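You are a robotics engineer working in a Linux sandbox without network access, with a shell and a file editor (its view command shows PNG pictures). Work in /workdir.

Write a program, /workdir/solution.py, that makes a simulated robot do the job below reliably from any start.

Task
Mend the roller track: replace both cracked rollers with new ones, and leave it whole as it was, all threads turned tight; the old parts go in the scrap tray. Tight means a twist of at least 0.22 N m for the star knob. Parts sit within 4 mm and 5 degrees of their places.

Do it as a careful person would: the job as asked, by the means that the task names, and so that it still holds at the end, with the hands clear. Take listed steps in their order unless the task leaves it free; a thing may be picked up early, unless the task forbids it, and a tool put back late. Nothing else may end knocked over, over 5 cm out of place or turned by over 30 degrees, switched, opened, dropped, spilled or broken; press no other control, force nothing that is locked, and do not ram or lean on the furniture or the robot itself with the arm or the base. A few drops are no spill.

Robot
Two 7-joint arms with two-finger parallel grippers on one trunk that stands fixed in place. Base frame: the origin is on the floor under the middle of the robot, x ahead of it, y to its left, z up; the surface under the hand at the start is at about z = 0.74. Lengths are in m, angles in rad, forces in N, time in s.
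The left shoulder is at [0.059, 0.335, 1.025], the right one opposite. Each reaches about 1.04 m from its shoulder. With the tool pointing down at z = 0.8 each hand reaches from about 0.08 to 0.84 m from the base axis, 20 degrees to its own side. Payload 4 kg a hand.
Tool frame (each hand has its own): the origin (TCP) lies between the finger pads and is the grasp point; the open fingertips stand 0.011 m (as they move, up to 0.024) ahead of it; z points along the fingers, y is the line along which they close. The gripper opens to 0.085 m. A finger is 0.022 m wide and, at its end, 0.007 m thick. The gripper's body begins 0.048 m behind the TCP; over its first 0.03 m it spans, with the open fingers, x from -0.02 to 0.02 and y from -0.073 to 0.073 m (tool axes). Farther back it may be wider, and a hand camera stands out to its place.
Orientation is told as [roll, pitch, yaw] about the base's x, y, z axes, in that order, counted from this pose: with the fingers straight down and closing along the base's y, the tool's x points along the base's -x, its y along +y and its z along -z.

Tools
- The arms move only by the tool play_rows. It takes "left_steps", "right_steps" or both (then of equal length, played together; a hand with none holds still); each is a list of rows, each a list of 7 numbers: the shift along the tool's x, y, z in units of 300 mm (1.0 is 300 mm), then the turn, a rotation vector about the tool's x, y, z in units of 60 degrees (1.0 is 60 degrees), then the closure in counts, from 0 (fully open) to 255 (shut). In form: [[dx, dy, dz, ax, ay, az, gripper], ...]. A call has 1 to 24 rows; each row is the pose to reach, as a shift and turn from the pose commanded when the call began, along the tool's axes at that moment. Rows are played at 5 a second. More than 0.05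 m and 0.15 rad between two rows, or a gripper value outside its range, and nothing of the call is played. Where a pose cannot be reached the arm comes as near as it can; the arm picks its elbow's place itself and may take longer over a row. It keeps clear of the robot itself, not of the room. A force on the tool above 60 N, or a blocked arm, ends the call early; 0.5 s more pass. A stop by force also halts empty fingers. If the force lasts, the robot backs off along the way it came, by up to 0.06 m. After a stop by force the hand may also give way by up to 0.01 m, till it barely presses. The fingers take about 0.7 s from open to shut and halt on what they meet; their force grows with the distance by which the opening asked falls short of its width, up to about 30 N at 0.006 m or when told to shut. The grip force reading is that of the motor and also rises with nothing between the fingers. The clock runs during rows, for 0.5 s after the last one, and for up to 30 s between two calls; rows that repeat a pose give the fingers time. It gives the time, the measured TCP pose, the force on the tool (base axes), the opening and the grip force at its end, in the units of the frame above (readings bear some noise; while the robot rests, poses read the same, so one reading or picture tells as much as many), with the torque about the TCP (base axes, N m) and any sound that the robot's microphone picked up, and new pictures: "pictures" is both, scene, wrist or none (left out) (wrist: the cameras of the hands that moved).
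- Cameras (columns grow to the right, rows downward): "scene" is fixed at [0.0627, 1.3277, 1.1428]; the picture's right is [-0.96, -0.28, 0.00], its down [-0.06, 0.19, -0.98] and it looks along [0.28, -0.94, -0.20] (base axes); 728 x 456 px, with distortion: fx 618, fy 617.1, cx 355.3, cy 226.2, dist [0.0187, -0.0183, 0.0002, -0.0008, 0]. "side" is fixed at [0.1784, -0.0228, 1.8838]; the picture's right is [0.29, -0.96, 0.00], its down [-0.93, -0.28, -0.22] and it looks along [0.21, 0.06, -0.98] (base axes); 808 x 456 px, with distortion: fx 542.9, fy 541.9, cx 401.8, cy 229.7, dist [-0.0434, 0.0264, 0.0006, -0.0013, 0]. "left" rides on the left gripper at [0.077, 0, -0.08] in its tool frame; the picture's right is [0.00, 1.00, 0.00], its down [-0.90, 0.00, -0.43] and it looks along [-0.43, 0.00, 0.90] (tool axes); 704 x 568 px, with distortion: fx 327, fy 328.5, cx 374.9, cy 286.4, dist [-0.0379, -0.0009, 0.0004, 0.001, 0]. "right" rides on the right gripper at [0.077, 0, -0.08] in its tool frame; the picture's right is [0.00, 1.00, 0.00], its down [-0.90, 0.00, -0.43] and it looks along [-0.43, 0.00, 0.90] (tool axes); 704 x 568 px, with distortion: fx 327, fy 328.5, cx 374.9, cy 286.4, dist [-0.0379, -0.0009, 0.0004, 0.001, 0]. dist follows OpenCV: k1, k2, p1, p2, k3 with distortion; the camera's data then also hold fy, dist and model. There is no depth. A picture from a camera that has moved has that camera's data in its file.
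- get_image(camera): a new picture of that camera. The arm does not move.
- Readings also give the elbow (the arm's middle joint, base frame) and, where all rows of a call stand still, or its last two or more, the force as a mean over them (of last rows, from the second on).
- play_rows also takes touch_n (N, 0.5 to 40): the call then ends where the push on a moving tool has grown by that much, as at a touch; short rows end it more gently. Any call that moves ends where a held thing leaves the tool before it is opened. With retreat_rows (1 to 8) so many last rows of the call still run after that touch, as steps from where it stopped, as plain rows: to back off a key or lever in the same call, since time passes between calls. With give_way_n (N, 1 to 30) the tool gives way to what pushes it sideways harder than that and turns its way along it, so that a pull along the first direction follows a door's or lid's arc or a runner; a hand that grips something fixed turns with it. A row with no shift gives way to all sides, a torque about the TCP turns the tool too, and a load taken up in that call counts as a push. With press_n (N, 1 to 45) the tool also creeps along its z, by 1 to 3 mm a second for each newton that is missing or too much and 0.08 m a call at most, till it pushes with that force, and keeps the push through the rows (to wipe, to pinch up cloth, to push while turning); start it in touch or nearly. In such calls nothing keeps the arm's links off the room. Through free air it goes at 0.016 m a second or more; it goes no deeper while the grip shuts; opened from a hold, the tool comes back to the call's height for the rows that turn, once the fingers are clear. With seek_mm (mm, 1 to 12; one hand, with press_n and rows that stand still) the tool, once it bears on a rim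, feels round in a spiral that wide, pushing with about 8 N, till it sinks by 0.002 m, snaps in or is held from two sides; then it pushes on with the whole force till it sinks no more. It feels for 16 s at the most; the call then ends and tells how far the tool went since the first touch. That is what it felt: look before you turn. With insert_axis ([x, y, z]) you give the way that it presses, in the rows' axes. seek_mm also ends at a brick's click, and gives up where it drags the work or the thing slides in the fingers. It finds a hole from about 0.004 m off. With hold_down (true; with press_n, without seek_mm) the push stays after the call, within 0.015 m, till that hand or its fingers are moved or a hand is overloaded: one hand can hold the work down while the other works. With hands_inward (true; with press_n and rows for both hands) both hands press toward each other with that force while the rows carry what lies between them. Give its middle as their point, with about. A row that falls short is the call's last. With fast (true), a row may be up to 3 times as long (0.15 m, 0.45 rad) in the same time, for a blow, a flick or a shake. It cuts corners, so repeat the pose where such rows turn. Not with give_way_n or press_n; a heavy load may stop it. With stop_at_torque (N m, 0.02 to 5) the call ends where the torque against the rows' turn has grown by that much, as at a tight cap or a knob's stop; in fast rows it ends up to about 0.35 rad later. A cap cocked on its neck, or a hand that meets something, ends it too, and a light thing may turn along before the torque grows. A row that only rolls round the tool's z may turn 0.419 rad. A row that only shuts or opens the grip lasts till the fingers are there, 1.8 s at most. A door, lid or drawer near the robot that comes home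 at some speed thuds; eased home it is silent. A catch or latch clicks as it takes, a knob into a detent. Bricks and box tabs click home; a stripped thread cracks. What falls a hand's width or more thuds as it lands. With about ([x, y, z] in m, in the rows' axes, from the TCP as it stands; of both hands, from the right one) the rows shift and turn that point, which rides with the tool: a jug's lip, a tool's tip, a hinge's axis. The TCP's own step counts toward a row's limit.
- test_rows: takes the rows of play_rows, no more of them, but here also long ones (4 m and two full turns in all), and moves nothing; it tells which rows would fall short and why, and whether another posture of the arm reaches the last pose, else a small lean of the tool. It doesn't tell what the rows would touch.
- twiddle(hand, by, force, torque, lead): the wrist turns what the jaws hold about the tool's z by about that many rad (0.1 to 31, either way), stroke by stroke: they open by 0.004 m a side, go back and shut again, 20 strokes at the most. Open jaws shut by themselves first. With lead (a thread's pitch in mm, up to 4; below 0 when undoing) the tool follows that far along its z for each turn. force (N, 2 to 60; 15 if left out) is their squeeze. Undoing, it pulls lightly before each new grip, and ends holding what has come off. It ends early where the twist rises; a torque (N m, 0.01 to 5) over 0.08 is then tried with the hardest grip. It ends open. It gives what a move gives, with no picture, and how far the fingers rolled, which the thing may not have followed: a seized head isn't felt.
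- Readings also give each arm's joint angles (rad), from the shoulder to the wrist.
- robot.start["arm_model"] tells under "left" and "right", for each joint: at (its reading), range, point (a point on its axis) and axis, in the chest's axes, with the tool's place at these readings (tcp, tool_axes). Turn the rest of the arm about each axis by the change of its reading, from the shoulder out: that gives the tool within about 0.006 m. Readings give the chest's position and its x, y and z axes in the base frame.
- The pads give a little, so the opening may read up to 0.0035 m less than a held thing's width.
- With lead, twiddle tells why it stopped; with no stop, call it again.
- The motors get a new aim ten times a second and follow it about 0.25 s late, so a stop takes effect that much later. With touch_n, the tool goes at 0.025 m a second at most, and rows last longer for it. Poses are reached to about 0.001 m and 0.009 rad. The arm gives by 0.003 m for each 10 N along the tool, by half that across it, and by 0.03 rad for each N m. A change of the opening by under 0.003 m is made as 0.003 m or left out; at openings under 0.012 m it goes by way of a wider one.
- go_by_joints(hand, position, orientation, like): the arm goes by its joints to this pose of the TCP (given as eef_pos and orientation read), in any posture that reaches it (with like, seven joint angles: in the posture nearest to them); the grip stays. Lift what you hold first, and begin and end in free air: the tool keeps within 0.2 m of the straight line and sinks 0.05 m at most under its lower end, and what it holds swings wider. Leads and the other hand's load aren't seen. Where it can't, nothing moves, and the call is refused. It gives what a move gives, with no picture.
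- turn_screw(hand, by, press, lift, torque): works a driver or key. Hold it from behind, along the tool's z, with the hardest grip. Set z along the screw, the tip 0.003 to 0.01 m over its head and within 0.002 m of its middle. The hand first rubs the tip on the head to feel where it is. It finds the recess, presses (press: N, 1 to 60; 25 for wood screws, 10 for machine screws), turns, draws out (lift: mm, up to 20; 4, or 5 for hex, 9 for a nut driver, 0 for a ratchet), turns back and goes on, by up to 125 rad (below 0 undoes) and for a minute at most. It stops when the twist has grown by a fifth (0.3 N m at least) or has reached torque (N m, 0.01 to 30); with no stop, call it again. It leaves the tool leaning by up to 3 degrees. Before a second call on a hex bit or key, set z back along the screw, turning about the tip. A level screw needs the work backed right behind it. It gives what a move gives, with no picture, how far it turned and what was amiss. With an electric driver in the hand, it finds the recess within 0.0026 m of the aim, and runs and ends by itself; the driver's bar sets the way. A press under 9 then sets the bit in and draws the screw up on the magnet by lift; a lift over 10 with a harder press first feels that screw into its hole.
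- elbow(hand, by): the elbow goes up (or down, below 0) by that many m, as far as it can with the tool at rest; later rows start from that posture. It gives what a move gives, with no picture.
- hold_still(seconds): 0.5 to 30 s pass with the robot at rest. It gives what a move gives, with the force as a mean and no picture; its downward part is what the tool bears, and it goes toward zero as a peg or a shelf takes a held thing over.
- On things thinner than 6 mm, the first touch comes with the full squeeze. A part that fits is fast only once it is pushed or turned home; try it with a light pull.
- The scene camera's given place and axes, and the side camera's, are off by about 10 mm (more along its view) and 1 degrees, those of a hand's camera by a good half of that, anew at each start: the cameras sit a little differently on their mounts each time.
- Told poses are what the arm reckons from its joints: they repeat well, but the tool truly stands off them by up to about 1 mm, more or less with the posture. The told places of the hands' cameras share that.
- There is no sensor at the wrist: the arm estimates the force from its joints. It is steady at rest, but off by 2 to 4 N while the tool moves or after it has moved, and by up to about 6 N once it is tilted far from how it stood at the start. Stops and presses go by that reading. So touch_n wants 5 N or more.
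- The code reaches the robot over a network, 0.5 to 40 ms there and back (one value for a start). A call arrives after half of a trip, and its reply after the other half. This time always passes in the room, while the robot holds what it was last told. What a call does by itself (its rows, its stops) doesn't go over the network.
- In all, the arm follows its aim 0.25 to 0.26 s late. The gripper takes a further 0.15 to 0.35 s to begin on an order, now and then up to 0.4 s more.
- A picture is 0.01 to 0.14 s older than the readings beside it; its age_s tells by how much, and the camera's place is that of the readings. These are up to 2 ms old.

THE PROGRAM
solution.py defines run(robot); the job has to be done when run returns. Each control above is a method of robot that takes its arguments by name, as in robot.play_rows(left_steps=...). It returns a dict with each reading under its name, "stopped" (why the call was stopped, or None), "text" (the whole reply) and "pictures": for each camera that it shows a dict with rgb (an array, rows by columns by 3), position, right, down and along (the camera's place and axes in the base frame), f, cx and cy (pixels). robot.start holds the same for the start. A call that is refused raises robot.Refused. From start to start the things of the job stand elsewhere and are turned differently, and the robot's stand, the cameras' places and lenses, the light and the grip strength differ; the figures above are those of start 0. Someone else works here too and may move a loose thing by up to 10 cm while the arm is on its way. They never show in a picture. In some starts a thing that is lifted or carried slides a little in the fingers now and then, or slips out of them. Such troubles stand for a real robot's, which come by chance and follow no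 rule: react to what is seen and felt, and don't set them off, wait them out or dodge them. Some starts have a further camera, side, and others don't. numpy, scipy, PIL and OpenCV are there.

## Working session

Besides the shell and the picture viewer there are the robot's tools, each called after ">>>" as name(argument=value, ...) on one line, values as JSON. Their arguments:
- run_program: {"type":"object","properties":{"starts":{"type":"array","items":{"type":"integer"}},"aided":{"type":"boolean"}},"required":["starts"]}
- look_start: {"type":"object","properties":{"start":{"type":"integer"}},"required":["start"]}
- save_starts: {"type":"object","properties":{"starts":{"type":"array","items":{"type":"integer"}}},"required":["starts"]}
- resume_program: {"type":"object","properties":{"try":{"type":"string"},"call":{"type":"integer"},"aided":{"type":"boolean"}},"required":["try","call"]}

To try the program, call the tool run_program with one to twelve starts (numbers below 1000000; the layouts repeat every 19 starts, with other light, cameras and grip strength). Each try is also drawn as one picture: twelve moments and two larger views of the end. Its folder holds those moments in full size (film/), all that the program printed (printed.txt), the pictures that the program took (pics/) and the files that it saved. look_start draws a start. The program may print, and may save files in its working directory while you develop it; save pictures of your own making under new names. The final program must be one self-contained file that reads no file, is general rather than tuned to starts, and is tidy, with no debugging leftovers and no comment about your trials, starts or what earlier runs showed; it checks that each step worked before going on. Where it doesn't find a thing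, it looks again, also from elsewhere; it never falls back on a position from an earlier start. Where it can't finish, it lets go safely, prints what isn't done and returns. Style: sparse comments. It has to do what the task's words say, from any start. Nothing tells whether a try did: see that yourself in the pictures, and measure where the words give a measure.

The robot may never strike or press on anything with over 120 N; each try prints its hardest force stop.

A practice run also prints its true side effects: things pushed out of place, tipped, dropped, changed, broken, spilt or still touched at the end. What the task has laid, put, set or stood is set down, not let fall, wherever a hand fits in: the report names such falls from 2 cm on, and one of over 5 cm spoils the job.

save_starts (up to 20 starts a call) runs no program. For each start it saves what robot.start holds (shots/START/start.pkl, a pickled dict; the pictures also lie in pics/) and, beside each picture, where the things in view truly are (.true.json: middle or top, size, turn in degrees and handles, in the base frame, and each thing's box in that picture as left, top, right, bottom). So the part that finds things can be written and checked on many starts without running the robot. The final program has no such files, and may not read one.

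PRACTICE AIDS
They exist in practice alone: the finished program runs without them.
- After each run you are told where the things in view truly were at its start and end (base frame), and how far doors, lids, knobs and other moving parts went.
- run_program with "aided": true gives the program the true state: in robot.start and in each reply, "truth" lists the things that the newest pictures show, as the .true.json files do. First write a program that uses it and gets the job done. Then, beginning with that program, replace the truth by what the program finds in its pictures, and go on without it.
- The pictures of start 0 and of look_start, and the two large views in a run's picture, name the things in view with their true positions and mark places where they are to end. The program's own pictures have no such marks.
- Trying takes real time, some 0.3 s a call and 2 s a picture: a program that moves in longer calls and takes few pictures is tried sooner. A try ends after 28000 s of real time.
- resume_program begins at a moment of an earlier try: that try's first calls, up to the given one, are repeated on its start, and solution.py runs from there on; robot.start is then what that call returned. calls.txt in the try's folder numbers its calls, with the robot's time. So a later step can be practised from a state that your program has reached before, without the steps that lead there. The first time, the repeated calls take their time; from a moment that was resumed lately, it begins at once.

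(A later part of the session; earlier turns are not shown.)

```bash
cd /workdir && cat src/30_arm.py src/40_things.py
```

```text
# ---------------------------------------------------------------- the arms

DOWN = np.diag([-1.0, 1.0, -1.0])
UPPER_ARM, FOREARM, HAND = 0.421, 0.314, 0.31
NEAREST, FARTHEST = 0.3, 0.703
OPEN, SHUT = 0.085, 0.0
USUAL = np.array([0, 0.3, 0, 1.5, 0, 1.4, 0])


def downward(p, yaw, lean=0 * Z):
    return Pose(p, rot(lean) @ rot(yaw * Z) @ DOWN)


def yaw_and_lean(pose):
    lean = tip(-Z, pose.R[:, 2])
    return heading((rot(-lean) @ pose.R @ DOWN)[:, 0]), lean


def backed(pose, distance):
    return pose + -distance * pose.R[:, 2]


def hand_points(opening):
    """Points on the fingers, the gripper's body, the wrist and the camera, in the tool frame."""
    end, inner = fingertip(opening), opening / 2
    points = []
    for back, half, thick in ((0, 0.011, 0.007), (0.012, 0.011, 0.011), (0.025, 0.011, 0.016), (0.036, 0.014, 0.026), (0.047, 0.016, 0.034)):
        points += [(x, side * y, end - back) for x in (-half, 0, half) for y in (inner, inner + thick) for side in (-1, 1)]
    for z, half, wide in ((-0.046, 0.022, min(inner + 0.046, 0.076)), (-0.07, 0.03, 0.076)):
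        points += [(x, y, z) for x in (-half, half) for y in np.linspace(-wide, wide, 7)]
    wrist = [circle(0.055, z * Z, 8) for z in (-0.11, -0.19, -0.27, -0.35)]
    return np.vstack([points, *wrist, box((0.026, 0.026, 0.02), (0.08, 0, -0.088))])


class Arm:
    """One arm, with its poses told in the frame of the track."""

    def __init__(self, robot, side):
        self.robot, self.side, self.sign = robot, side, 1 if side == 'left' else -1
        self.eye, self.reply, self.opening = Eye(), robot.start, OPEN
        self.load, self.hold, self.resting = None, None, False
        self.set_frame(level(TABLE * Z))

    def set_frame(self, frame):
        self.frame, self.shoulder = frame, frame.inv(np.array([0.06, 0.33 * self.sign, 1.025]))
        self.read(self.reply)
        home = np.array([self.shoulder[0] + 0.39, 0.45 * self.sign, 0.33])
        self.aim, self.home = self.tcp, downward(home, self.easy_yaw(home))

    def read(self, reply):
        def value(name):
            return np.array(reply[f'{self.side}_{name}'], float)

        self.reply, self.joints = reply, value('joint angles')
        self.flipped = self.joints[5] < 0 or abs(self.joints[4]) > 2.2
        self.wound = self.flipped or abs(self.joints[0]) > 1.9
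        self.tcp = self.frame.inv @ Pose(value('eef_pos'), Rotation.from_euler('xyz', value('orientation')).as_matrix() @ DOWN)
        self.elbow, self.width, self.twist = self.frame.inv(value('elbow')), float(value('gripper_width')), value('moment')[2]

    def look(self):
        return View(self.robot.get_image(camera=self.side)['pictures'][self.side], self.tcp, self.width, self.eye)

    def top_elbow(self, p, R):
        span = p - HAND * R[..., 2] - self.shoulder
        reach, out = norm(span)[..., None], unit(span)
        along = (reach ** 2 + UPPER_ARM ** 2 - FOREARM ** 2) / (2 * reach)
        return self.shoulder + along * out + np.sqrt(np.maximum(UPPER_ARM ** 2 - along ** 2, 0)) * unit(Z - out[..., 2:] * out)

    def posture(self, p, R, elbow=None):
        """The wrist's distance from the shoulder, its bend, its roll and its downward curl; by default with the elbow on top."""
        wrist = p - HAND * R[..., 2]
        forearm = unit(wrist - (self.top_elbow(p, R) if elbow is None else elbow))
        curl = (np.cross(unit(np.cross(Z, wrist - self.shoulder)), forearm) * R[..., 2]).sum(-1)
        x, y, z = np.einsum('...i,...ij->j...', forearm, R)
        return norm(wrist - self.shoulder), np.arccos(z), np.arctan2(y, x), curl

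    def strain(self, p, R):
        """How awkward tool poses are for the arm; infinite where they are out of its reach."""
        reach, bend, roll, curl = self.posture(p, R)
        cost = ramp(reach, 0.66, FARTHEST) + ramp(reach, 0.35, NEAREST) + ramp(curl, 0.4, 0.1) + 0.5 * ramp(abs(roll), 1.2, 2.9)
        return np.where((reach > NEAREST) & (reach < FARTHEST) & (bend < 1.9) & (abs(roll) < 2.9) & (curl > 0.15), cost, np.inf)

    def easy_yaw(self, p):
        return heading(p - self.shoulder) + np.pi

    def within_reach(self, pose):
        span = pose.p - HAND * pose.R[:, 2] - self.shoulder
        reach = np.clip(norm(span), NEAREST, FARTHEST + 0.005)
        return pose + (np.sqrt(max(reach ** 2 - span[2] ** 2, 0)) - norm(span[:2])) * unit(span * (1, 1, 0))

    def path(self, target):
        """A straight way to the target that turns the way round which keeps the wrist within its range."""
        start = self.tcp
        (yaw, lean), (end_yaw, end_lean) = yaw_and_lean(start), yaw_and_lean(target)
        spin, swing = wrap(end_yaw - yaw), wrap(self.easy_yaw(target.p) - self.easy_yaw(start.p))
        if max(abs(spin), abs(swing)) > 0.2:
            due = swing + self.posture(target.p, target.R)[2] - self.posture(start.p, start.R, self.elbow)[2]
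            spin = due + wrap(spin - due)
        count = int(max(norm(target.p - start.p) / 0.03, (abs(spin) + norm(end_lean - lean)) / 0.13)) + 2
        return [downward(start.p + t * (target.p - start.p), yaw + t * spin, lean + t * (end_lean - lean)) for t in np.linspace(0, 1, count)]

    def play(self, poses, opening=None, **options):
        """Plays one row a pose; returns why the arm stopped early, if it did."""
        self.opening, self.resting = self.opening if opening is None else opening, False
        for i in range(0, len(poses), 24):
            steps = [self.aim.inv @ pose for pose in poses[i:i + 24]]
            rows = np.array([[*step.p / 0.3, *rotvec(step.R) / (60 * DEG), 255 - 3000 * self.opening] for step in steps])
            self.read(self.robot.play_rows(**{self.side + '_steps': np.round(rows, 6).tolist()}, **options))
            stopped = self.reply['stopped'] or ('out of reach' if 'out of reach' in self.reply['text'] else None)
            self.aim = self.tcp if stopped or 'press_n' in options else poses[i:i + 24][-1]
            if stopped:
                return stopped
        return None

    def follow(self, poses, opening=None, step=0.04, turn=0.14, **options):
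        rows = []
        for a, b in zip([self.aim] + poses, poses):
            twist = rotvec(a.R.T @ b.R)
            count = int(max(norm(b.p - a.p) / step, norm(twist) / turn)) + 1
            rows += [Pose(a.p + t * (b.p - a.p), a.R @ rot(t * twist)) for t in np.arange(1, count + 1) / count]
        return self.play(rows, opening, **options)

    def move(self, target, opening=None, step=0.02, **options):
        """A short straight move, measured from where the tool truly stands."""
        self.aim = self.tcp
        return self.follow([target, target], opening, step, **options)

    def settle(self, target):
        for _ in range(4):
            if norm(target.p - self.tcp.p) > 0.0003 or norm(rotvec(target.R @ self.tcp.R.T)) > 0.003:
                self.move(target)

    def grip(self, opening):
        self.play([self.aim], opening)
        return self.width

    def raise_elbow(self):
        if self.top_elbow(self.tcp.p, self.tcp.R)[2] - self.elbow[2] > 0.02:
            self.read(self.robot.elbow(hand=self.side, by=0.3))
            self.aim = self.tcp

    def tool_at(self, angles):
        """The tool's pose in the base frame at these joint angles."""
        model, pose = self.robot.start['arm_model'][self.side], Pose(self.reply['chest position'])
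        for point, axis, change in zip(model['point'], model['axis'], angles - model['at']):
            pose = pose @ Pose(point, rot(change * np.array(axis))) @ Pose(np.negative(point))
        return pose @ Pose(model['tcp'], np.transpose(model['tool_axes']))

    def by_joints(self, pose, like):
        with contextlib.suppress(self.robot.Refused):
            orientation = Rotation.from_matrix(pose.R @ DOWN).as_euler('xyz')
            self.read(self.robot.go_by_joints(hand=self.side, position=pose.p.tolist(), orientation=orientation.tolist(), like=like.tolist()))
        self.aim = self.tcp

    def unwind(self):
        """Goes up and home by the joints, into the usual posture; a flipped wrist is straightened on the way."""
        self.move(self.within_reach(self.tcp + max(self.home.p[2] - self.tcp.p[2], 0) * Z))
        if self.flipped:
            straight = np.r_[USUAL[:4], self.joints[4:] * (0.9, 0.1, 0.9)]
            for goal in (straight, np.r_[USUAL[:4], 0, 0.2, 0], USUAL):
                for angles in np.linspace(self.joints, goal, 4)[1:]:
                    self.by_joints(self.tool_at(angles), angles)
        for shift in (0 * X, 0.05 * Z, -0.04 * X, 0.05 * X + 0.03 * Z, 0.06 * self.sign * Y):
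            self.by_joints(self.frame @ (self.home + shift), np.r_[-0.3, USUAL[1:]])
            if not self.wound:
                break


# ---------------------------------------------------------------- the things on the table, in the frame of the track

TABLE_TOP = np.array([(-0.215, -0.62), (0.485, 0.63)])
WALL_Y, FINGER_ROOM = -0.65, 0.01
Grasp = collections.namedtuple('Grasp', 'pose width cost firm')


def solid(centre, half, rounding=0.0, turn=0 * Z):
    return Pose(centre, rot(turn)), np.array(half), rounding


def gap(points, solids, most=0.03):
    """The distance of points from the nearest of some rounded boxes."""
    least = np.full(points.shape[:-1], most)
    for pose, half, rounding in solids:
        extent = abs(pose.R) @ half + rounding + most
        near = (abs(points[..., 2] - pose.p[2]) < extent[2]) & (abs(points[..., 1] - pose.p[1]) < extent[1])
        q = abs(pose.inv(points[near])) - half
        least[near] = np.minimum(least[near], norm(np.maximum(q, 0)) + np.minimum(q.max(-1), 0) - rounding)
    return least


def over_table(points):
    return ((TABLE_TOP[0] < points[..., :2]) & (points[..., :2] < TABLE_TOP[1])).all(-1)


def grasp(point, bite, width, cost, firm, lean=0, spin=0, roll=0):
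    """A hold in a part's frame: the fingertips pass the point by the bite, leaning about the line they close along."""
    R = rot(roll * DEG * X) @ rot(spin * DEG * Z) @ rot(lean * DEG * Y) @ DOWN
    return Grasp(Pose(point + (bite - fingertip(width)) * R[:, 2], R), width, cost, firm)


def both_ways(*values):
    return sorted({sign * value for value in values for sign in (-1, 1)})


def turns(*vectors):
    """Every product of one turn from each list of rotation vectors, given in degrees."""
    return [Pose(R=functools.reduce(np.matmul, [rot(v * DEG) for v in each])) for each in itertools.product(*vectors)]


class Thing:
    shape, solids = None, ()

    def __init__(self, pose):
        self.pose, self.lost = pose, False

    def obstacles(self, pose=None):
        return [((pose or self.pose) @ at, half, rounding) for at, half, rounding in self.solids]


class Bench(Thing):
    """The track's fixed frame and the space of the leaflet behind it."""
    solids = [piece for x in (-0.1, 0.1) for piece in (
        solid((x, 0, 0.026), (0.01, 0.16, 0.026)), solid((x, 0, 0), (0.012, 0.182, 0.006)),
        solid((x, 0, 0.04), (0, 0, 0.047), 0.003), solid((0, 1.55 * x, 0), (0.1, 0.003, 0.025)))]
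    solids += [solid((0.35, 0, 0.062), (0.11, 0.31, 0.17), turn=36 * DEG * Y), solid((0.35, 0, 0), (0.15, 0.33, 0.03))]


class Tray(Thing):
    shape, fair = TRAY, 0.5
    solids = [solid((0, 0, 0), (0.13, 0.065, 0.004))] + [piece for side in (-1, 1) for piece in (
        solid((0, side * 0.067, 0), (0.135, 0.003, 0.035)), solid((side * 0.132, 0, 0), (0.003, 0.07, 0.035)))]


class Cradle(Thing):
    shape, fair = CRADLE, 0.3
    solids = [solid((0, 0, 0), (0.106, 0.056, 0.005))] + [solid((x, 0, 0), (0.006, 0.06, 0.032)) for x in (-0.1, 0.1)]


class Part(Thing):
    """A thing that gets carried. Subclasses give its body, its grasps, the turns that leave it alike and how it may lie."""
    fair, sure, leeway = 0.55, 0.72, (0.003, 0.003, 0.0025)

    def __init__(self, pose, name):
        super().__init__(pose)
        self.seat, self.name, self.views, self.laid = pose, name, [], True

    def alike(self, pose=None):
        return [(pose or self.pose) @ turn for turn in self.symmetries]

    def axis(self, pose):
        return pose(np.linspace(-self.length / 2, self.length / 2, 9)[:, None] * X)

    def lowest(self, pose):
        points = pose(self.body)
        return points[:, 2].min(initial=1, where=over_table(points))

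    def grounded(self, pose):
        return pose + max(-self.lowest(pose), 0) * Z

    def on_seat(self):
        return any((abs(self.axis(pose) - self.axis(self.seat)) < self.leeway).all() for pose in self.alike())

    def refit(self, views, pose):
        return self.shape.fit(views, pose, self.doubt)

    def best_fit(self, views, pose):
        return self.refit(views, pose)

    def oriented(self, pose):
        return pose


class Roller(Part):
    shape, length, girth, leeway = ROLLER, 0.2, ROLLER_RADIUS, (0.0016, 0.003, 0.0025)
    solids = [solid((0, 0, 0), (0.076, 0, 0), 0.0146), solid((0, 0, 0), (0.102, 0, 0), 0.004)]
    body = np.vstack([circle(0.0146 if abs(x) < 0.09 else 0.004, x * Z, 8) for x in np.r_[-0.106, np.linspace(-0.086, 0.086, 13), 0.106]])[:, (2, 0, 1)]
    symmetries = turns([0 * Z, 180 * Z], [a * X for a in (0, -15, 15, -30, 30)])
    postures, doubt = turns([a * Y for a in both_ways(0, 12)]), np.array([0.01, 0.01, 0.015, 0, 0.12, 0.08])
    grasps = [grasp(x * X, bite, 0.0292, abs(x) * 25 + (0.0095 - bite) * 150, abs(x) < 0.04, lean)
              for x in both_ways(0, 0.03, 0.06) for lean in both_ways(0, 15, 30) for bite in (0.0095, 0.005)]


class Rail(Part):
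    shape, length, girth = RAIL, 0.3, RAIL_HALF[2]
    solids = [solid((0, 0, 0), RAIL_HALF)]
    body = np.array(list(itertools.product(np.linspace(-0.16, 0.16, 21), (-0.0105, 0, 0.0105), (-0.013, 0.013))))
    symmetries = [Pose()]
    postures, doubt = turns([a * Y for a in both_ways(0, 12, 24)], [0 * X, 90 * X]), np.array([0.01, 0.01, 0.015, 0.3, 0.12, 0.05])
    grasps = [grasp(x * X, bite, 0.021, abs(x) * 40 + (0.009 - bite) * 150, abs(x) < 0.04, lean, spin)
              for x in both_ways(0, 0.03, 0.07, 0.11, 0.145) for lean in both_ways(0, 10, 20, 30, 35, 40)
              for spin in (0, 180) for bite in (0.009, 0.003) if abs(x) < 0.04 or lean in (-20, 0, 20)]
    grasps += [grasp(x * X, 0.007, 0.026, abs(x) * 40, False, lean, spin, roll) for x in both_ways(0, 0.03, 0.07, 0.11, 0.145)
               for lean in both_ways(0, 20) for spin in (0, 180) for roll in (-90, 90)]

    def oriented(self, pose):
        """The rail looks alike all ways round: keeps its top up, or on the side that it toppled to, and its ends as they were."""
        top = Z + 0.3 * unit((pose.p - self.pose.p) * (1, 1, 0)) if self.lost else Z + self.pose.R[:, 2]
        ways = [pose @ turn for turn in turns([0 * Z, 180 * Z], [0 * X, 180 * X])]
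        return max(ways, key=lambda way: way.R[:, 2] @ top + way.R[:, 0] @ self.pose.R[:, 0])


class Knob(Part):
    shape, length, girth = KNOB, 0.0, KNOB_HALF
    solids = [solid((0, 0, 0), (0.011, 0.011, 0.006), 0.0085)]
    body = np.vstack([drum(0.02, 0.002, KNOB_HALF, count=8), circle(0.0095, -KNOB_HALF * Z, 8), -KNOB_HALF * Z])
    symmetries = turns([a * Z for a in range(0, 360, 60)])
    postures = (turns([a * Z for a in (0, 20, 40)], [0 * X, 180 * X])
                + turns([a * Z for a in range(0, 360, 30)], [62 * X, 90 * X, 118 * X]))
    doubt = np.array([0.005, 0.005, 0.008, 0.15, 0.15, 0.25])
    grasps = [grasp(0.0075 * Z, bite, width, (0.016 - bite) * 100 + spin / 60, spin == 0 and abs(lean) <= 30, lean, spin)
              for spin, width in ((0, 0.0352), (30, 0.04)) for lean in both_ways(0, 10, 20, 30, 45, 60, 75, 90, 105, 120, 135)
              for bite in (0.016, 0.011, 0.006)]
    grasps += [grasp((0.01 * np.cos(lean * DEG) - 0.011 * abs(np.sin(lean * DEG))) * Z, 0.01, 0.019, 1, False, lean, spin)
               for lean in both_ways(115, 125, 135, 150, 180) for spin in (0, 30)]

    def __init__(self, pose, name):
        super().__init__(pose, name)
        self.tight, self.strokes = True, {}

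    def on_stud(self):
        return (abs(self.pose.p - self.seat.p - 0.004 * Z) < (0.004, 0.004, 0.009)).all() and self.pose.R[2, 2] > 0.95

    def best_fit(self, views, pose):
        fits = [self.refit(views, pose @ spin) for spin in turns([a * Z for a in (0, 20, -20)])]
        return max(fits, key=lambda fit: self.shape.rating(views, fit))
```

```bash
cd /workdir && cat src/50_scene.py
```

```text
# ---------------------------------------------------------------- getting about and finding things

LOOKOUTS = [np.array([x, y, 0.02]) for x in (-0.05, 0.2) for y in (-0.45, -0.25, 0, 0.25, 0.45) if x < 0.1 or y]
HEIGHTS = (0.016, 0.038, 0.06, 0.088)


class Retry(Exception):
    """A step went wrong in a way that another look may mend."""


class Failed(Exception):
    pass


class Scene:
    def __init__(self, robot):
        self.robot, self.things = robot, [Bench(Pose())]
        self.arms = Arm(robot, 'left'), Arm(robot, 'right')

    def obstacles(self, without=None):
        return [piece for thing in self.things if thing is not without and not thing.lost for piece in thing.obstacles()]

    def rise(self, arm, poses, margin, floor, opening=0.0):
        """How far each tool pose must be raised for the hand and its load to clear everything."""
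        points = hand_points(max(opening, arm.width))
        if arm.load:
            points = np.vstack([points, arm.hold(arm.load.body)])
        cloud, solids = np.array([pose(points) for pose in poses]), self.obstacles(arm.load)
        rise, tight = np.maximum(floor - cloud[..., 2].min(1), 0), np.ones(len(poses), bool)
        while tight.any():
            tight[tight] = gap(cloud[tight] + rise[tight, None, None] * Z, solids, 2 * margin).min(1) < margin
            rise += 0.004 * tight
        return rise

    def check_grip(self, arm, stopped=None):
        if arm.load and (arm.grip(SHUT) if stopped else arm.width) < 0.012:
            arm.load.pose, arm.load.lost, arm.load = arm.tcp @ arm.hold, True, None
            arm.move(arm.tcp + 0.04 * Z)
            self.robot.hold_still(seconds=2)
            raise Retry('it slipped out')

    def route(self, arm, target, opening=None):
        """Takes the hand to the target, no higher over things than is safe."""
        for attempt, margin in enumerate((0.015, 0.03, 0.05) if arm.load else (0.028, 0.045, 0.06)):
            if arm.wound or attempt == 2:
                arm.unwind()
            path = [arm.within_reach(pose) for pose in arm.path(target)]
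            rise = maximum_filter1d(self.rise(arm, path, margin, 0.03 + margin, opening or 0), 3)
            turn = sum(norm(rotvec(a.R.T @ b.R)) for a, b in zip(path, path[1:]))
            arm.aim = arm.tcp
            for leg in np.array_split([pose + up * Z for pose, up in zip(path, rise)] + [target], int(turn / 1.3) + 1):
                stopped = arm.follow(list(leg), opening)
                self.check_grip(arm, stopped)
                arm.raise_elbow()
                if stopped:
                    break
            if norm(arm.tcp.p - target.p) < 0.01 and norm(rotvec(arm.tcp.R.T @ target.R)) < 0.05:
                return
        raise Retry('the hand did not get there')

    def rest(self, arm):
        if not arm.resting:
            self.route(arm, arm.home)
            arm.resting = True

    def travel(self, arm, target, opening=None):
        other = self.arms[arm is self.arms[0]]
        if not other.load:
            self.rest(other)
        self.route(arm, target, opening)

    def arm_near(self, point, arm=None):
        return arm if arm and arm.sign * point[1] > -0.2 else self.arms[int(point[1] < 0.05)]

    def view(self, arm, point, offset, yaw, lean=0 * Z):
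        """A picture with the point at the offset in the tool frame; the hand leans further where reach demands it."""
        inward = unit(np.cross(Z, arm.shoulder - point))
        for extra in sorted(np.arange(-14, 15) * 0.05, key=abs):
            pose = downward(point, yaw, lean + extra * inward) @ Pose(-np.array(offset))
            pose += max(WALL_Y + 0.02 - pose(hand_points(OPEN))[:, 1].min(), 0) * Y
            pose += self.rise(arm, [pose], 0.028, 0.06, OPEN)[0] * Z
            reach, _, _, curl = arm.posture(pose.p, pose.R)
            if NEAREST + 0.02 < reach < FARTHEST - 0.01 and curl > 0.15:
                break
        self.travel(arm, arm.within_reach(pose), OPEN)
        arm.play([arm.aim])
        return arm.look()

    def two_views(self, arm, point, distance, yaw=None, pitch=0.0):
        yaw = arm.easy_yaw(point) + (0 if yaw is None else wrap(yaw - arm.easy_yaw(point), np.pi))
        across = rot(yaw * Z) @ Y
        sides = sorted((-1, 1), key=lambda side: side * across @ (arm.tcp.p - point))
        return [self.view(arm, point, (0.01, side * (0.06 + 0.15 * distance), distance), yaw, -pitch * across) for side in sides]

    def belief(self, part, views, pose):
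        """The rating of a pose, less where the part would float or stick in something."""
        above = min(part.lowest(pose), gap(pose(part.body), self.obstacles(part)).min())
        return part.shape.rating(views, pose) - 0.2 * ramp(abs(above), 0.005, 0.011)

    def candidates(self, part, views, centre, radius):
        """Poses near the centre at which the views show such a part that isn't one of the others, best first."""
        others = [thing for thing in self.things if thing is not part and thing.shape is part.shape and not thing.lost]
        known, taken = [(thing.shape, thing.pose) for thing in others], [s for thing in others for s in thing.obstacles()]
        poses = []
        for guess in [guess for z in HEIGHTS for guess in part.shape.search(views, np.r_[centre[:2], z], radius, known)]:
            fits = sorted((part.refit(views, guess @ posture) for posture in part.postures), key=lambda fit: -part.shape.rating(views, fit))
            poses += [part.best_fit(views, fit) for fit in fits[:4]]
        found = []
        for mark, pose in sorted(((self.belief(part, views, pose), pose) for pose in poses), key=first, reverse=True):
            if over_table(pose.p) and -0.01 < part.lowest(pose) < 0.1 and mark > 0.3 and np.mean(gap(part.axis(pose), taken) < 0) < 0.3:
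                found.append((mark, pose))
                taken += part.obstacles(pose)
        return found

    def sightings(self, part):
        """Places where the part may be, from ever wider looks."""
        near = part.pose.p
        if not part.lost:
            yield part.pose
        for centre in [np.r_[near[:2], 0.02]] + sorted(LOOKOUTS, key=lambda lookout: norm(lookout - near)):
            views = self.two_views(self.arm_near(centre), centre, 0.24)
            yield from (pose for _, pose in self.candidates(part, views, centre, 0.27)[:3])

    def locate(self, part, arm=None):
        """Measures the part's pose from two close views; in doubt it looks from other sides, then searches."""
        for guess in self.sightings(part):
            best = part.fair, None, None
            for turn in (0, 0.9, -0.9):
                arm = self.arm_near(guess.p, arm)
                yaw, pitch = (heading(guess.R[:, 0]) + turn / 2, 0) if part.length else (arm.easy_yaw(guess.p) + turn, 0.3)
                views = self.two_views(arm, guess.p, 0.1, yaw, pitch)
                pose = part.best_fit(views, guess)
                mark = self.belief(part, views, pose)
                if mark < part.sure or part.lost:
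                    mark, pose = max([(mark, pose)] + self.candidates(part, views, guess.p, 0.12), key=first)
                if norm(pose.p - guess.p) < 0.04:
                    best = max(best, (mark, pose, views), key=first)
                if best[0] > part.sure or turn and max(mark, best[0] - 0.2) <= 0.35:
                    break
                guess = best[1] or (pose if mark > 0.45 else guess)
            if best[1]:
                part.pose, part.views, part.lost = part.oriented(part.grounded(best[1])), best[2], False
                return
        raise Failed(f'the {part.name} was not found')

    def locate_fixture(self, thing):
        """Finds the tray or the cradle."""
        for centre in [thing.pose.p] + sorted(LOOKOUTS, key=lambda lookout: norm(lookout - thing.pose.p)):
            views = self.two_views(self.arm_near(centre), centre, 0.24)
            for guess in thing.shape.search(views, centre * (1, 1, 0), 0.27):
                pose = thing.shape.fit(views, guess, np.array([0.01, 0.01, 0, 0, 0, 0.08]))
                if thing.shape.rating(views, pose) > thing.fair:
                    thing.pose, thing.lost = pose, False
                    return True
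        return False

    def find_track(self):
        views = [View(self.robot.start['pictures'][arm.side], arm.tcp, arm.width, arm.eye) for arm in self.arms]
        self.things[0].lost = True
        for y in (0, -0.2, 0.2, None):
            for guess in BOTH_RAILS.search(views, 0.5 * X, 0.4, count=1):
                fits = [BOTH_RAILS.fit([view], guess, np.array([0.01, 0.01, 0.005, 0.01, 0.01, 0.03])) for view in views]
                if max(BOTH_RAILS.rating([view], fit) for view, fit in zip(views, fits)) > 0.5:
                    for arm in self.arms:
                        arm.set_frame(arm.frame @ guess)
                    self.things[0].lost = False
                    return
            if y is not None:
                views = self.two_views(self.arm_near(y * Y), np.array([0.5, y, 0.06]), 0.28)
        raise Failed('the track was not found')

    def calibrate(self, arm):
        """Looks at the track from all sides to tie the arm and its camera to it; returns each roller's crack score."""
        inward, quarter = unit(np.cross(Z, arm.shoulder)), arm.sign * np.pi / 2
        views = [self.view(arm, np.array([x, y, 0.065]), (0.02, 0, distance), yaw, lean * inward) for x, y, distance, yaw, lean in (
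            (0, 0, 0.19, 0, 0), (-0.1, 0.05, 0.11, quarter, 0), (0, -0.05, 0.14, quarter, 0.3),
            (0, 0, 0.19, np.pi, 0), (0.1, 0, 0.11, -quarter, 0), (-0.05, 0, 0.12, -quarter, 0.3))]
        track = calibrate(views, Pose())
        if np.median([BOTH_RAILS.match(view, track) for view in views]) < 0.6:
            raise Failed('the track could not be measured')
        arm.set_frame(arm.frame @ track)
        return np.array([crack_score(views, track @ seat) for seat in ROLLER_SEATS])
```

```bash
cd /workdir && cat src/60_job.py
```

```text
# ---------------------------------------------------------------- handling

PITCH, THREAD, FLAT = 0.00125, 0.0075, 60 * DEG
Way = collections.namedtuple('Way', 'arm grasp start goal final')
Stroke = collections.namedtuple('Stroke', 'cost grasp low high')


class Job(Scene):
    def __init__(self, robot):
        super().__init__(robot)
        self.tray, self.booked = Tray(level(-0.33 * Y)), {}
        self.rails = [Rail(seat, 'rail') for seat in RAIL_SEATS]
        self.knobs = [Knob(seat, 'star knob') for seat in KNOB_SEATS]
        self.cracked, self.sound, self.spares = [], [], []

    def strains(self, part, poses, usable=True):
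        """The cost of each grasp with the part at each pose, by arm, grasp and pose; infinite where it can't be had."""
        turn = np.array([pose.R for pose in poses])
        R = turn @ np.array([g.pose.R for g in part.grasps])[:, None]
        p = np.einsum('kij,gj->gki', turn, [g.pose.p for g in part.grasps]) + [pose.p for pose in poses]
        lean = np.arccos(np.clip(-R[..., 2, 2], -1, 1))
        cost = np.array([np.where(arm.sign * p[..., 1] > -0.2, arm.strain(p, R), np.inf) for arm in self.arms])
        cost += np.where((lean < 67 * DEG) & np.reshape(usable, (-1, 1)), 2 * lean, np.inf)
        solids = self.obstacles(part)
        for g, hold in enumerate(part.grasps):
            ks = np.flatnonzero(np.isfinite(cost[:, g]).any(0))
            points = hand_points(hold.width + FINGER_ROOM) @ R[g, ks].transpose(0, 2, 1) + p[g, ks, None]
            free = (points[..., 2].min(1) > 0.0025) & (points[..., 1].min(1) > WALL_Y)
            room = np.full(len(ks), -1.0)
            room[free] = gap(points[free], solids, 0.01).min(1)
            cost[:, g, ks] += np.where(room > -0.001, 3 * ramp(room, 0.006, -0.001) ** 2, np.inf)
        return cost + np.array([g.cost / 2 for g in part.grasps])[:, None]

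    def spots(self, part):
        """Places on the table to lay the part, and how cramped each is."""
        solids = self.obstacles(part) + [s for other, pose in self.booked.items() if other is not part for s in other.obstacles(pose)]
        xs, ys = (np.arange(low, high, 0.02) for low, high in TABLE_TOP.T)
        places = np.array(list(itertools.product(xs, ys, [0.012], np.arange(0, 180, 15 if part.length else 180) * DEG)))
        along = np.c_[np.cos(places[:, 3]), np.sin(places[:, 3]), 0 * places[:, 3]]
        points = places[:, None, :3] + part.axis(Pose())[:, :1] * along[:, None]
        edge = np.minimum(points[..., :2] - TABLE_TOP[0], TABLE_TOP[1] - points[..., :2]).min(-1)
        room = np.minimum(gap(points, solids, 0.15), edge - 0.05)
        cramp = 6 * np.exp(-room.min(1) / 0.04) + 6 * np.exp(-room / 0.04).mean(1) + 1.5 * norm(places[:, :3] - part.pose.p)
        tilts = [0] if part.length or part.pose.R[2, 2] > -0.1 else [62, 75, 88]
        variants = turns([a * Z for a in range(0, 360, 180 if part.length else 30)], [t * Y for t in tilts], [0 * Z, -30 * Z][:len(tilts)])
        poses, costs = [], []
        for arm in self.arms:
            reach = norm(places[:, :3] + HAND * Z - arm.shoulder)
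            fit = (room.min(1) > 0.022) & (arm.sign * places[:, 1] > -0.2) & (abs(reach - 0.51) < 0.18)
            cost = np.where(fit, cramp + 1.5 * ramp(reach, 0.58, 0.69), np.inf)
            for _ in range(8):
                k = cost.argmin()
                if np.isfinite(cost[k]):
                    poses += [level(places[k, :3] * (1, 1, 0), places[k, 3]) @ variant for variant in variants]
                    costs += [cost[k]] * len(variants)
                    cost[norm(places[:, :2] - places[k, :2]) < 0.05] = np.inf
        return [pose + -part.lowest(pose) * Z for pose in poses], np.array(costs)

    def via_table(self, part, onward, usable):
        """Spots and their costs, counting what it then takes to get the part on from there."""
        poses, cramp = self.spots(part)
        if not poses:
            raise Failed(f'there is no room to lay the {part.name} down')
        cost = self.strains(part, poses, usable | np.isfinite(onward).any(0))
        tilt = np.arccos(np.clip([pose.R[2, 2] for pose in poses], -1, 1))
        return poses, cost + cramp + np.where(tilt > 0.1, 6 * tilt, np.minimum((cost + onward[..., None]).min((0, 1)), 20))

    def plan_strokes(self, knob):
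        """For each arm the grasp that gives the longest stroke on the knob's stud, and the angles that bound it."""
        angles, counts = np.arange(-180, 180, 5) * DEG, (50, 38, 26, 14)
        costs = self.strains(knob, [level(knob.seat.p + THREAD * Z, a) for a in angles], [g.firm for g in knob.grasps])
        for arm, cost in zip(self.arms, costs):
            total = np.array([np.mean([np.roll(cost, -k, 1) for k in range(n + 1)], 0) + 120 / n for n in counts])
            n, g, k = np.unravel_index(total.argmin(), total.shape)
            knob.strokes[arm] = Stroke(total.min() + 0.2 * arm.sign, g, angles[k], angles[k] + counts[n] * 5 * DEG)
        if not any(np.isfinite(stroke.cost) for stroke in knob.strokes.values()):
            raise Failed(f'the {knob.name} is out of reach')

    def at_stud(self, knob, pose_for):
        strokes, cost = list(knob.strokes.values()), np.full((2, len(knob.grasps), 2), np.inf)
        for a, stroke in enumerate(strokes):
            cost[a, stroke.grasp, a] = stroke.cost + 10 * (stroke > min(strokes)) - min(strokes).cost
        return [pose_for(stroke) for stroke in strokes], cost

    def at_seat(self, part):
        if isinstance(part, Knob):
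            return self.at_stud(part, lambda stroke: level(part.seat.p + THREAD * Z, stroke.high))
        poses = part.alike(part.seat)
        return poses, self.strains(part, poses, [g.firm for g in part.grasps])

    def in_tray(self, part):
        solids = self.obstacles(part)
        places = [self.tray.pose @ level((x, y, 0.0187)) for x in (0, -0.012, 0.012) for y in both_ways(0, 0.008, 0.016, 0.024, 0.032, 0.04)]
        places = [place for place in places if gap(part.axis(place), solids).min() > 0.0146] or places
        poses = [pose for place in places for pose in part.alike(place)]
        offsets = self.tray.pose.inv(np.array([pose.p for pose in poses]))
        return poses, self.strains(part, poses) + 40 * abs(abs(offsets[:, 1]) - 0.024) + 10 * abs(offsets[:, 0])

    def at_start(self, part):
        if isinstance(part, Knob) and part.on_stud():
            centre = np.r_[part.seat.p[:2], np.clip(part.pose.p[2], part.seat.p[2], part.seat.p[2] + THREAD)]
            return self.at_stud(part, lambda stroke: level(centre, stroke.low + (heading(part.pose.R[:, 0]) - stroke.low) % FLAT))
        return part.alike(), self.strains(part, part.alike())

    def way(self, part, destination, park):
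        """The easiest arm, grasp and poses for taking the part to its destination, or else to a spot on the way."""
        (starts, start), (goals, goal) = self.at_start(part), destination(part)
        grip = start.min(2) + [[0 if part.views and part.views[0].eye is arm.eye else 0.5] for arm in self.arms]
        final = not park and np.isfinite(grip + goal.min(2)).any() and (part.length or part.pose.R[2, 2] > 0.9)
        if not final:
            goals, goal = self.via_table(part, goal.min(2), np.isfinite(grip).any(0))
        total = grip[..., None] + goal
        a, g, k = np.unravel_index(total.argmin(), total.shape)
        if np.isfinite(total[a, g, k]):
            return Way(self.arms[a], part.grasps[g], starts[start[a, g].argmin()], goals[k], final)
        return None

    def take(self, part, way):
        arm, grasp, part.pose = way.arm, way.grasp, way.start
        tcp, solids = part.pose @ grasp.pose, self.obstacles(part)
        roomy = [extra for extra in (0.024, 0.017) if gap(tcp(hand_points(grasp.width + extra)), solids).min() > 0.004]
        opening = grasp.width + max(roomy + [FINGER_ROOM])
        self.travel(arm, backed(tcp, 0.05), opening)
        arm.play([arm.aim])
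        view = arm.look()
        seen = part.refit(part.views + [view], part.pose)
        if part.shape.match(view, seen) < 0.45 or norm(seen.p - part.pose.p) > 0.007:
            raise Retry('it is not where it was seen')
        if not (isinstance(part, Knob) and part.on_stud()):
            part.pose = part.grounded(seen)
        tcp, part.laid = part.pose @ grasp.pose, False
        arm.settle(backed(tcp, 0.035))
        if not arm.move(tcp, step=0.005, touch_n=8):
            arm.settle(tcp)
        if norm(arm.tcp.p - tcp.p) > 0.004 or abs(arm.grip(SHUT) - grasp.width) > 0.0065:
            arm.grip(opening)
            arm.move(backed(tcp, 0.05))
            raise Retry('the grasp missed')
        arm.load, arm.hold = part, grasp.pose.inv

    def lift(self, arm):
        up = self.rise(arm, [arm.aim], 0.008, 0.015)[0]
        self.check_grip(arm, arm.follow([arm.aim + up * Z], step=0.012))

    def lower(self, arm, goal):
        """Brings the load down on the goal till it touches; returns how far above the goal it stopped."""
        part, tcp = arm.load, goal @ arm.hold.inv
        up = self.rise(arm, [tcp], 0.005, 0.012)[0] * Z
        self.travel(arm, tcp + up)
        arm.settle(tcp + up)
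        self.check_grip(arm)
        view = arm.look()
        seen = part.shape.fit([view], arm.tcp @ arm.hold, np.array([0.002, 0.0003, 0.003, 0, 0.05, 0.002]), arm.tcp.R)
        if part.shape.match(view, seen) > 0.6:
            arm.hold = arm.tcp.inv @ seen
            tcp = goal @ arm.hold.inv
            arm.settle(tcp + up)
        self.check_grip(arm, arm.move(tcp + -0.006 * Z, step=0.004, touch_n=6))
        return arm.tcp.p[2] - tcp.p[2]

    def feel_in(self, arm):
        """Feels round for the seat under a light push; returns how far the load sank."""
        height = arm.tcp.p[2]
        self.check_grip(arm, arm.play([arm.aim] * 2, press_n=9, seek_mm=4, insert_axis=(-Z @ arm.aim.R).tolist()))
        return height - arm.tcp.p[2]

    def seat(self, arm, goal):
        for _ in range(2):
            high = self.lower(arm, goal)
            for _ in range(3):
                if high > 0.004:
                    high -= self.feel_in(arm)
            if high <= 0.004:
                return
            self.lift(arm)
        raise Retry('it did not go into its seat')

    def release(self, arm):
        part, arm.load = arm.load, None
        part.pose, part.laid = arm.tcp @ arm.hold, True
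        arm.grip(arm.width + FINGER_ROOM)
        arm.move(backed(arm.tcp, 0.05))

    def stroke(self, arm, centre, hold, start, end, opening, pace=0.38, **options):
        """Shuts or opens the fingers at the start angle and swings the hand about the stud."""
        count = int(abs(end - start) / (pace if hold.R[2, 2] < -0.9999 else 0.13)) + 2
        return arm.play([level(centre, a) @ hold for a in np.linspace(start, end, count)], opening, **options)

    def on_thread(self, arm):
        """Whether the held knob stays put under a light pull."""
        aim, height = arm.aim, arm.tcp.p[2]
        self.check_grip(arm, arm.play([aim + 0.003 * Z] * 2))
        fast = arm.tcp.p[2] - height < 0.001
        if fast:
            arm.play([aim])
        return fast

    def unscrew(self, arm, knob):
        _, g, low, high = knob.strokes[arm]
        hold, centre, angle = knob.grasps[g].pose, knob.pose.p, low + (heading(knob.pose.R[:, 0]) - low) % FLAT
        knob.tight = False
        while centre[2] < knob.seat.p[2] + 2 * THREAD:
            self.stroke(arm, centre, hold, angle, high, SHUT)
            if not self.on_thread(arm):
                return
            step, angle = PITCH * (high - angle) / (2 * np.pi) * Z, low + (high - low) % FLAT
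            self.stroke(arm, centre, hold, high, angle, 0.049)
            centre = centre + step
            arm.play([level(centre, angle) @ hold])
        raise Failed(f'the {knob.name} does not come off')

    def start_thread(self, arm, high):
        for _ in range(3):
            centre = (arm.tcp @ arm.hold).p - 0.001 * Z
            self.stroke(arm, centre, arm.hold.inv, high, high - FLAT, SHUT)
            if self.on_thread(arm):
                return
            self.stroke(arm, centre + 0.002 * Z, arm.hold.inv, high - FLAT, high, SHUT)
            self.feel_in(arm)
        raise Retry('the thread did not take')

    def turn_tight(self, arm, centre, hold, angle):
        """Turns on in small steps with a fresh grip; whether the twist then rose well above what is asked."""
        idle, twists = [], []
        for a in (angle + 0.03, angle):
            arm.play([level(centre, a) @ hold] * 3)
            idle.append(arm.twist)
        width = arm.grip(SHUT)
        for step in range(1, 13):
            arm.play([level(centre, angle - 3 * DEG * step) @ hold] * 3)
            twists.append(arm.twist - np.mean(idle))
            if sum(twists[-3:]) > 3 * 0.55 or arm.width > width + 0.0008:
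                return True
        return False

    def screw(self, arm, knob):
        _, g, low, high = knob.strokes[arm]
        self.start_thread(arm, high)
        arm.load, hold, angle, turned, stopped = None, knob.grasps[g].pose, high - FLAT, FLAT, None
        while not knob.tight and turned * PITCH / (2 * np.pi) < 2 * THREAD:
            centre = knob.seat.p + max(THREAD - turned * PITCH / (2 * np.pi), 0) * Z
            start = high - (high - angle + 1e-6) % FLAT
            arm.grip(0.049)
            self.stroke(arm, centre, hold, angle, start, 0.049)
            if stopped:
                knob.tight, stopped = self.turn_tight(arm, centre, hold, start), None
            else:
                stopped = self.stroke(arm, centre, hold, start, low, SHUT, 0.19, stop_at_torque=0.35)
            middle = (low + high) / 2
            angle = middle + wrap(heading((arm.aim @ hold.inv).R[:, 0]) - middle)
            turned += max(start - angle, 0.1)
        arm.grip(0.052)
        arm.move(backed(arm.tcp, 0.05))
        knob.pose, knob.laid = level(knob.seat.p, angle), True
        if not knob.tight:
            raise Retry('the knob did not come tight')

    def carry(self, part, way):
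        screwed = isinstance(part, Knob) and part.on_stud()
        self.take(part, way)
        if screwed:
            self.unscrew(way.arm, part)
        self.lift(way.arm)
        if way.final:
            self.seat(way.arm, way.goal)
        else:
            self.lower(way.arm, way.goal)
        if way.final and isinstance(part, Knob):
            self.screw(way.arm, part)
        else:
            self.release(way.arm)

    def lay_aside(self, arm):
        """Lays whatever the hand holds on the table."""
        part = arm.load
        g = np.argmin([norm((arm.hold @ each.pose).p) + norm(rotvec(arm.hold.R @ each.pose.R)) for each in part.grasps])
        usable = np.arange(len(part.grasps)) == g
        poses, cost = self.via_table(part, np.full((2, len(usable)), np.inf), usable)
        self.lift(arm)
        self.lower(arm, poses[cost[self.arms.index(arm), g].argmin()])
        self.release(arm)

    def hand_over(self, rail):
        """Rights a rail that lies on its side by passing it from hand to hand; whether there was a way to."""
        starts, start = self.at_start(rail)
        poses = [level((x, y, 0.15), yaw * DEG) @ Pose(R=rot(roll * DEG * X)) for x in (-0.1, 0, 0.07) for y in (-0.06, 0, 0.06)
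                 for yaw in (-25, 0, 25, 155, 180, 205) for roll in (-45, 45)]
        pointing = np.array([[pose.R[1] @ g.pose.R[:, 2] for pose in poses] for g in rail.grasps])
        cost = self.strains(rail, poses) + [np.where(arm.sign * pointing < -0.5, 0, np.inf) for arm in self.arms]
        along = np.array([g.pose(fingertip(g.width) * Z)[0] for g in rail.grasps])
        apart = np.where((abs(along - along[:, None]) > 0.09) & [g.width < 0.024 for g in rail.grasps], 0, np.inf)
        total = (start + cost)[:, :, None] + apart[..., None] + cost[::-1, None]
        a, g, h, k = np.unravel_index(total.argmin(), total.shape)
        if not np.isfinite(total[a, g, h, k]):
            return False
        giver, taker = self.arms[a], self.arms[1 - a]
        self.take(rail, Way(giver, rail.grasps[g], starts[0], poses[k], False))
        self.lift(giver)
        self.travel(giver, poses[k] @ giver.hold.inv)
        rail.views = []
        self.take(rail, Way(taker, rail.grasps[h], giver.tcp @ giver.hold, None, False))
        self.release(giver)
        self.rest(giver)
        self.lay_aside(taker)
        return True

    def drag(self, part):
        """Draws a part that no grasp fits toward free room, with the fingertips pressed on its top."""
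        solids, points, best = self.obstacles(part), hand_points(SHUT), (np.inf,)
        top = part.pose.p + part.girth * Z
        pinch = min(gap(part.pose(part.body), solids).min(), 0)
        for arm, turn, way in itertools.product(self.arms, np.arange(-90, 91, 30) * DEG, np.arange(0, 360, 22.5) * DEG):
            shift = 0.035 * rot(way * Z) @ X
            tcp = downward(top + fingertip(SHUT) * Z, arm.easy_yaw(top) + turn)
            if gap(np.vstack([tcp(points), tcp(points) + shift]), solids).min() > 0.002 and arm.sign * top[1] > -0.2:
                stuck = max(pinch - min(gap(part.pose(part.body) + t * shift, solids).min() for t in (0.3, 0.6, 1)), 0)
                end = part.axis(part.pose) + shift
                edge = np.minimum(end[:, :2] - TABLE_TOP[0], TABLE_TOP[1] - end[:, :2]).min(1)
                room = np.minimum(gap(end, solids, 0.1), edge - 0.02)
                cost = 2000 * stuck + 10 * np.exp(-room / 0.04).mean() + arm.strain(tcp.p, tcp.R)
                best = min(best, (cost, arm, tcp, shift), key=first)
        if not np.isfinite(best[0]):
            raise Failed(f'the {part.name} lies where no hand can take it')
        _, arm, tcp, shift = best
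        self.travel(arm, tcp + 0.04 * Z, SHUT)
        arm.move(tcp + -0.01 * Z, step=0.005, touch_n=6)
        arm.follow([arm.aim + shift], step=0.004, press_n=8)
        arm.move(arm.tcp + 0.04 * Z)

    def bring(self, part, destination, arrived, park=False):
        """Gets the part to its destination, looking for it again and going on if it slips or is moved."""
        part.views = []
        for _ in range(25):
            try:
                for arm in self.arms:
                    if arm.load:
                        self.lay_aside(arm)
                if part.views and arrived(part):
                    return
                way = None if part.lost else self.way(part, destination, park)
                if not part.views or way and way.arm.eye is not part.views[0].eye:
                    self.locate(part, way and way.arm)
                elif way:
                    self.carry(part, way)
                    self.locate(part, way.arm)
                else:
                    if not (isinstance(part, Rail) and part.pose.R[2, 2] < 0.7 and self.hand_over(part)):
                        self.drag(part)
                    part.views = []
            except Retry:
                part.views = []
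        raise Failed(f'the {part.name} could not be placed')

    def park(self, part):
        def aside(part):
            busy = [solid((0, 0, 0), (0.11, 0.16, 0.1)), (self.tray.pose, np.array([0.135, 0.07, 0.1]), 0)]
            return part.lowest(part.pose) < 0.008 and gap(part.pose(part.body), busy).min() > 0.008

        self.bring(part, self.at_seat, aside, park=True)
        self.booked.pop(part, None)

    def scrap(self, part):
        def inside(part):
            if part.laid and part.pose.p[2] < 0.035 and not self.locate_fixture(self.tray):
                raise Failed('the scrap tray was not found')
            return part.laid and (abs(self.tray.pose.inv(part.axis(part.pose))) < (0.13, 0.06, 0.035)).all()

        self.bring(part, self.in_tray, inside)

    def fit(self, part):
        self.bring(part, self.at_seat, lambda part: part.laid and part.on_seat() and getattr(part, 'tight', True))

    def survey(self):
        self.find_track()
        rollers = [Roller(seat, 'roller') for seat in ROLLER_SEATS]
        cradle = Cradle(level(0.33 * Y))
        cradle.lost = self.tray.lost = True
        self.things += rollers + self.rails + self.knobs + [self.tray, cradle]
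        cracks = self.calibrate(self.arms[0])
        self.locate_fixture(cradle)
        for _ in range(2):
            self.spares.append(Roller(cradle.pose, 'new roller'))
            self.spares[-1].lost = True
            self.locate(self.spares[-1])
            self.things.append(self.spares[-1])
        cracks += self.calibrate(self.arms[1])
        if not self.locate_fixture(self.tray):
            raise Failed('the scrap tray was not found')
        order = np.argsort(-cracks)
        if cracks[order[1]] < 1.5 * cracks[order[2]]:
            raise Failed('the cracked rollers could not be told from the sound ones')
        self.cracked += [rollers[k] for k in sorted(order[:2])]
        self.sound += [rollers[k] for k in sorted(order[2:])]
        for roller in self.cracked:
            roller.name = 'cracked roller'
        for spare, old in zip(self.spares, self.cracked):
            spare.seat = old.seat
        for knob in self.knobs:
            self.plan_strokes(knob)
        for rail in self.rails[::-1]:
            way = self.way(rail, self.at_seat, True)
            if way:
                self.booked[rail] = way.goal

    def steps(self):
        def each(action, parts):
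            return lambda: [action(part) for part in parts]

        return [('find the parts', self.survey),
                ('take the knobs off', each(self.park, self.knobs[::-1])),
                ('take the rails off', each(self.park, self.rails[::-1])),
                ('put the cracked rollers in the scrap tray', each(self.scrap, self.cracked)),
                ('fit the new rollers', each(self.fit, self.spares)),
                ('check the other rollers', each(self.fit, self.sound)),
                ('put the rails back', each(self.fit, self.rails)),
                ('turn the knobs tight', each(self.fit, self.knobs))]

    def stand_clear(self):
        for arm in sorted(self.arms, key=lambda arm: not arm.load):
            with contextlib.suppress(Failed, Retry, self.robot.Refused):
                if arm.load:
                    self.lay_aside(arm)
            with contextlib.suppress(Retry, self.robot.Refused):
                if arm.opening == SHUT:
                    arm.load = None
                    arm.grip(arm.width + FINGER_ROOM)
                self.rest(arm)


def run(robot):
    job = Job(robot)
    steps = job.steps()
    try:
        while steps:
            steps[0][1]()
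            steps.pop(0)
    except (Failed, Retry, robot.Refused) as trouble:
        print(f"Stopped: {trouble}. Not done: {'; '.join(name for name, _ in steps)}.")
    job.stand_clear()
```

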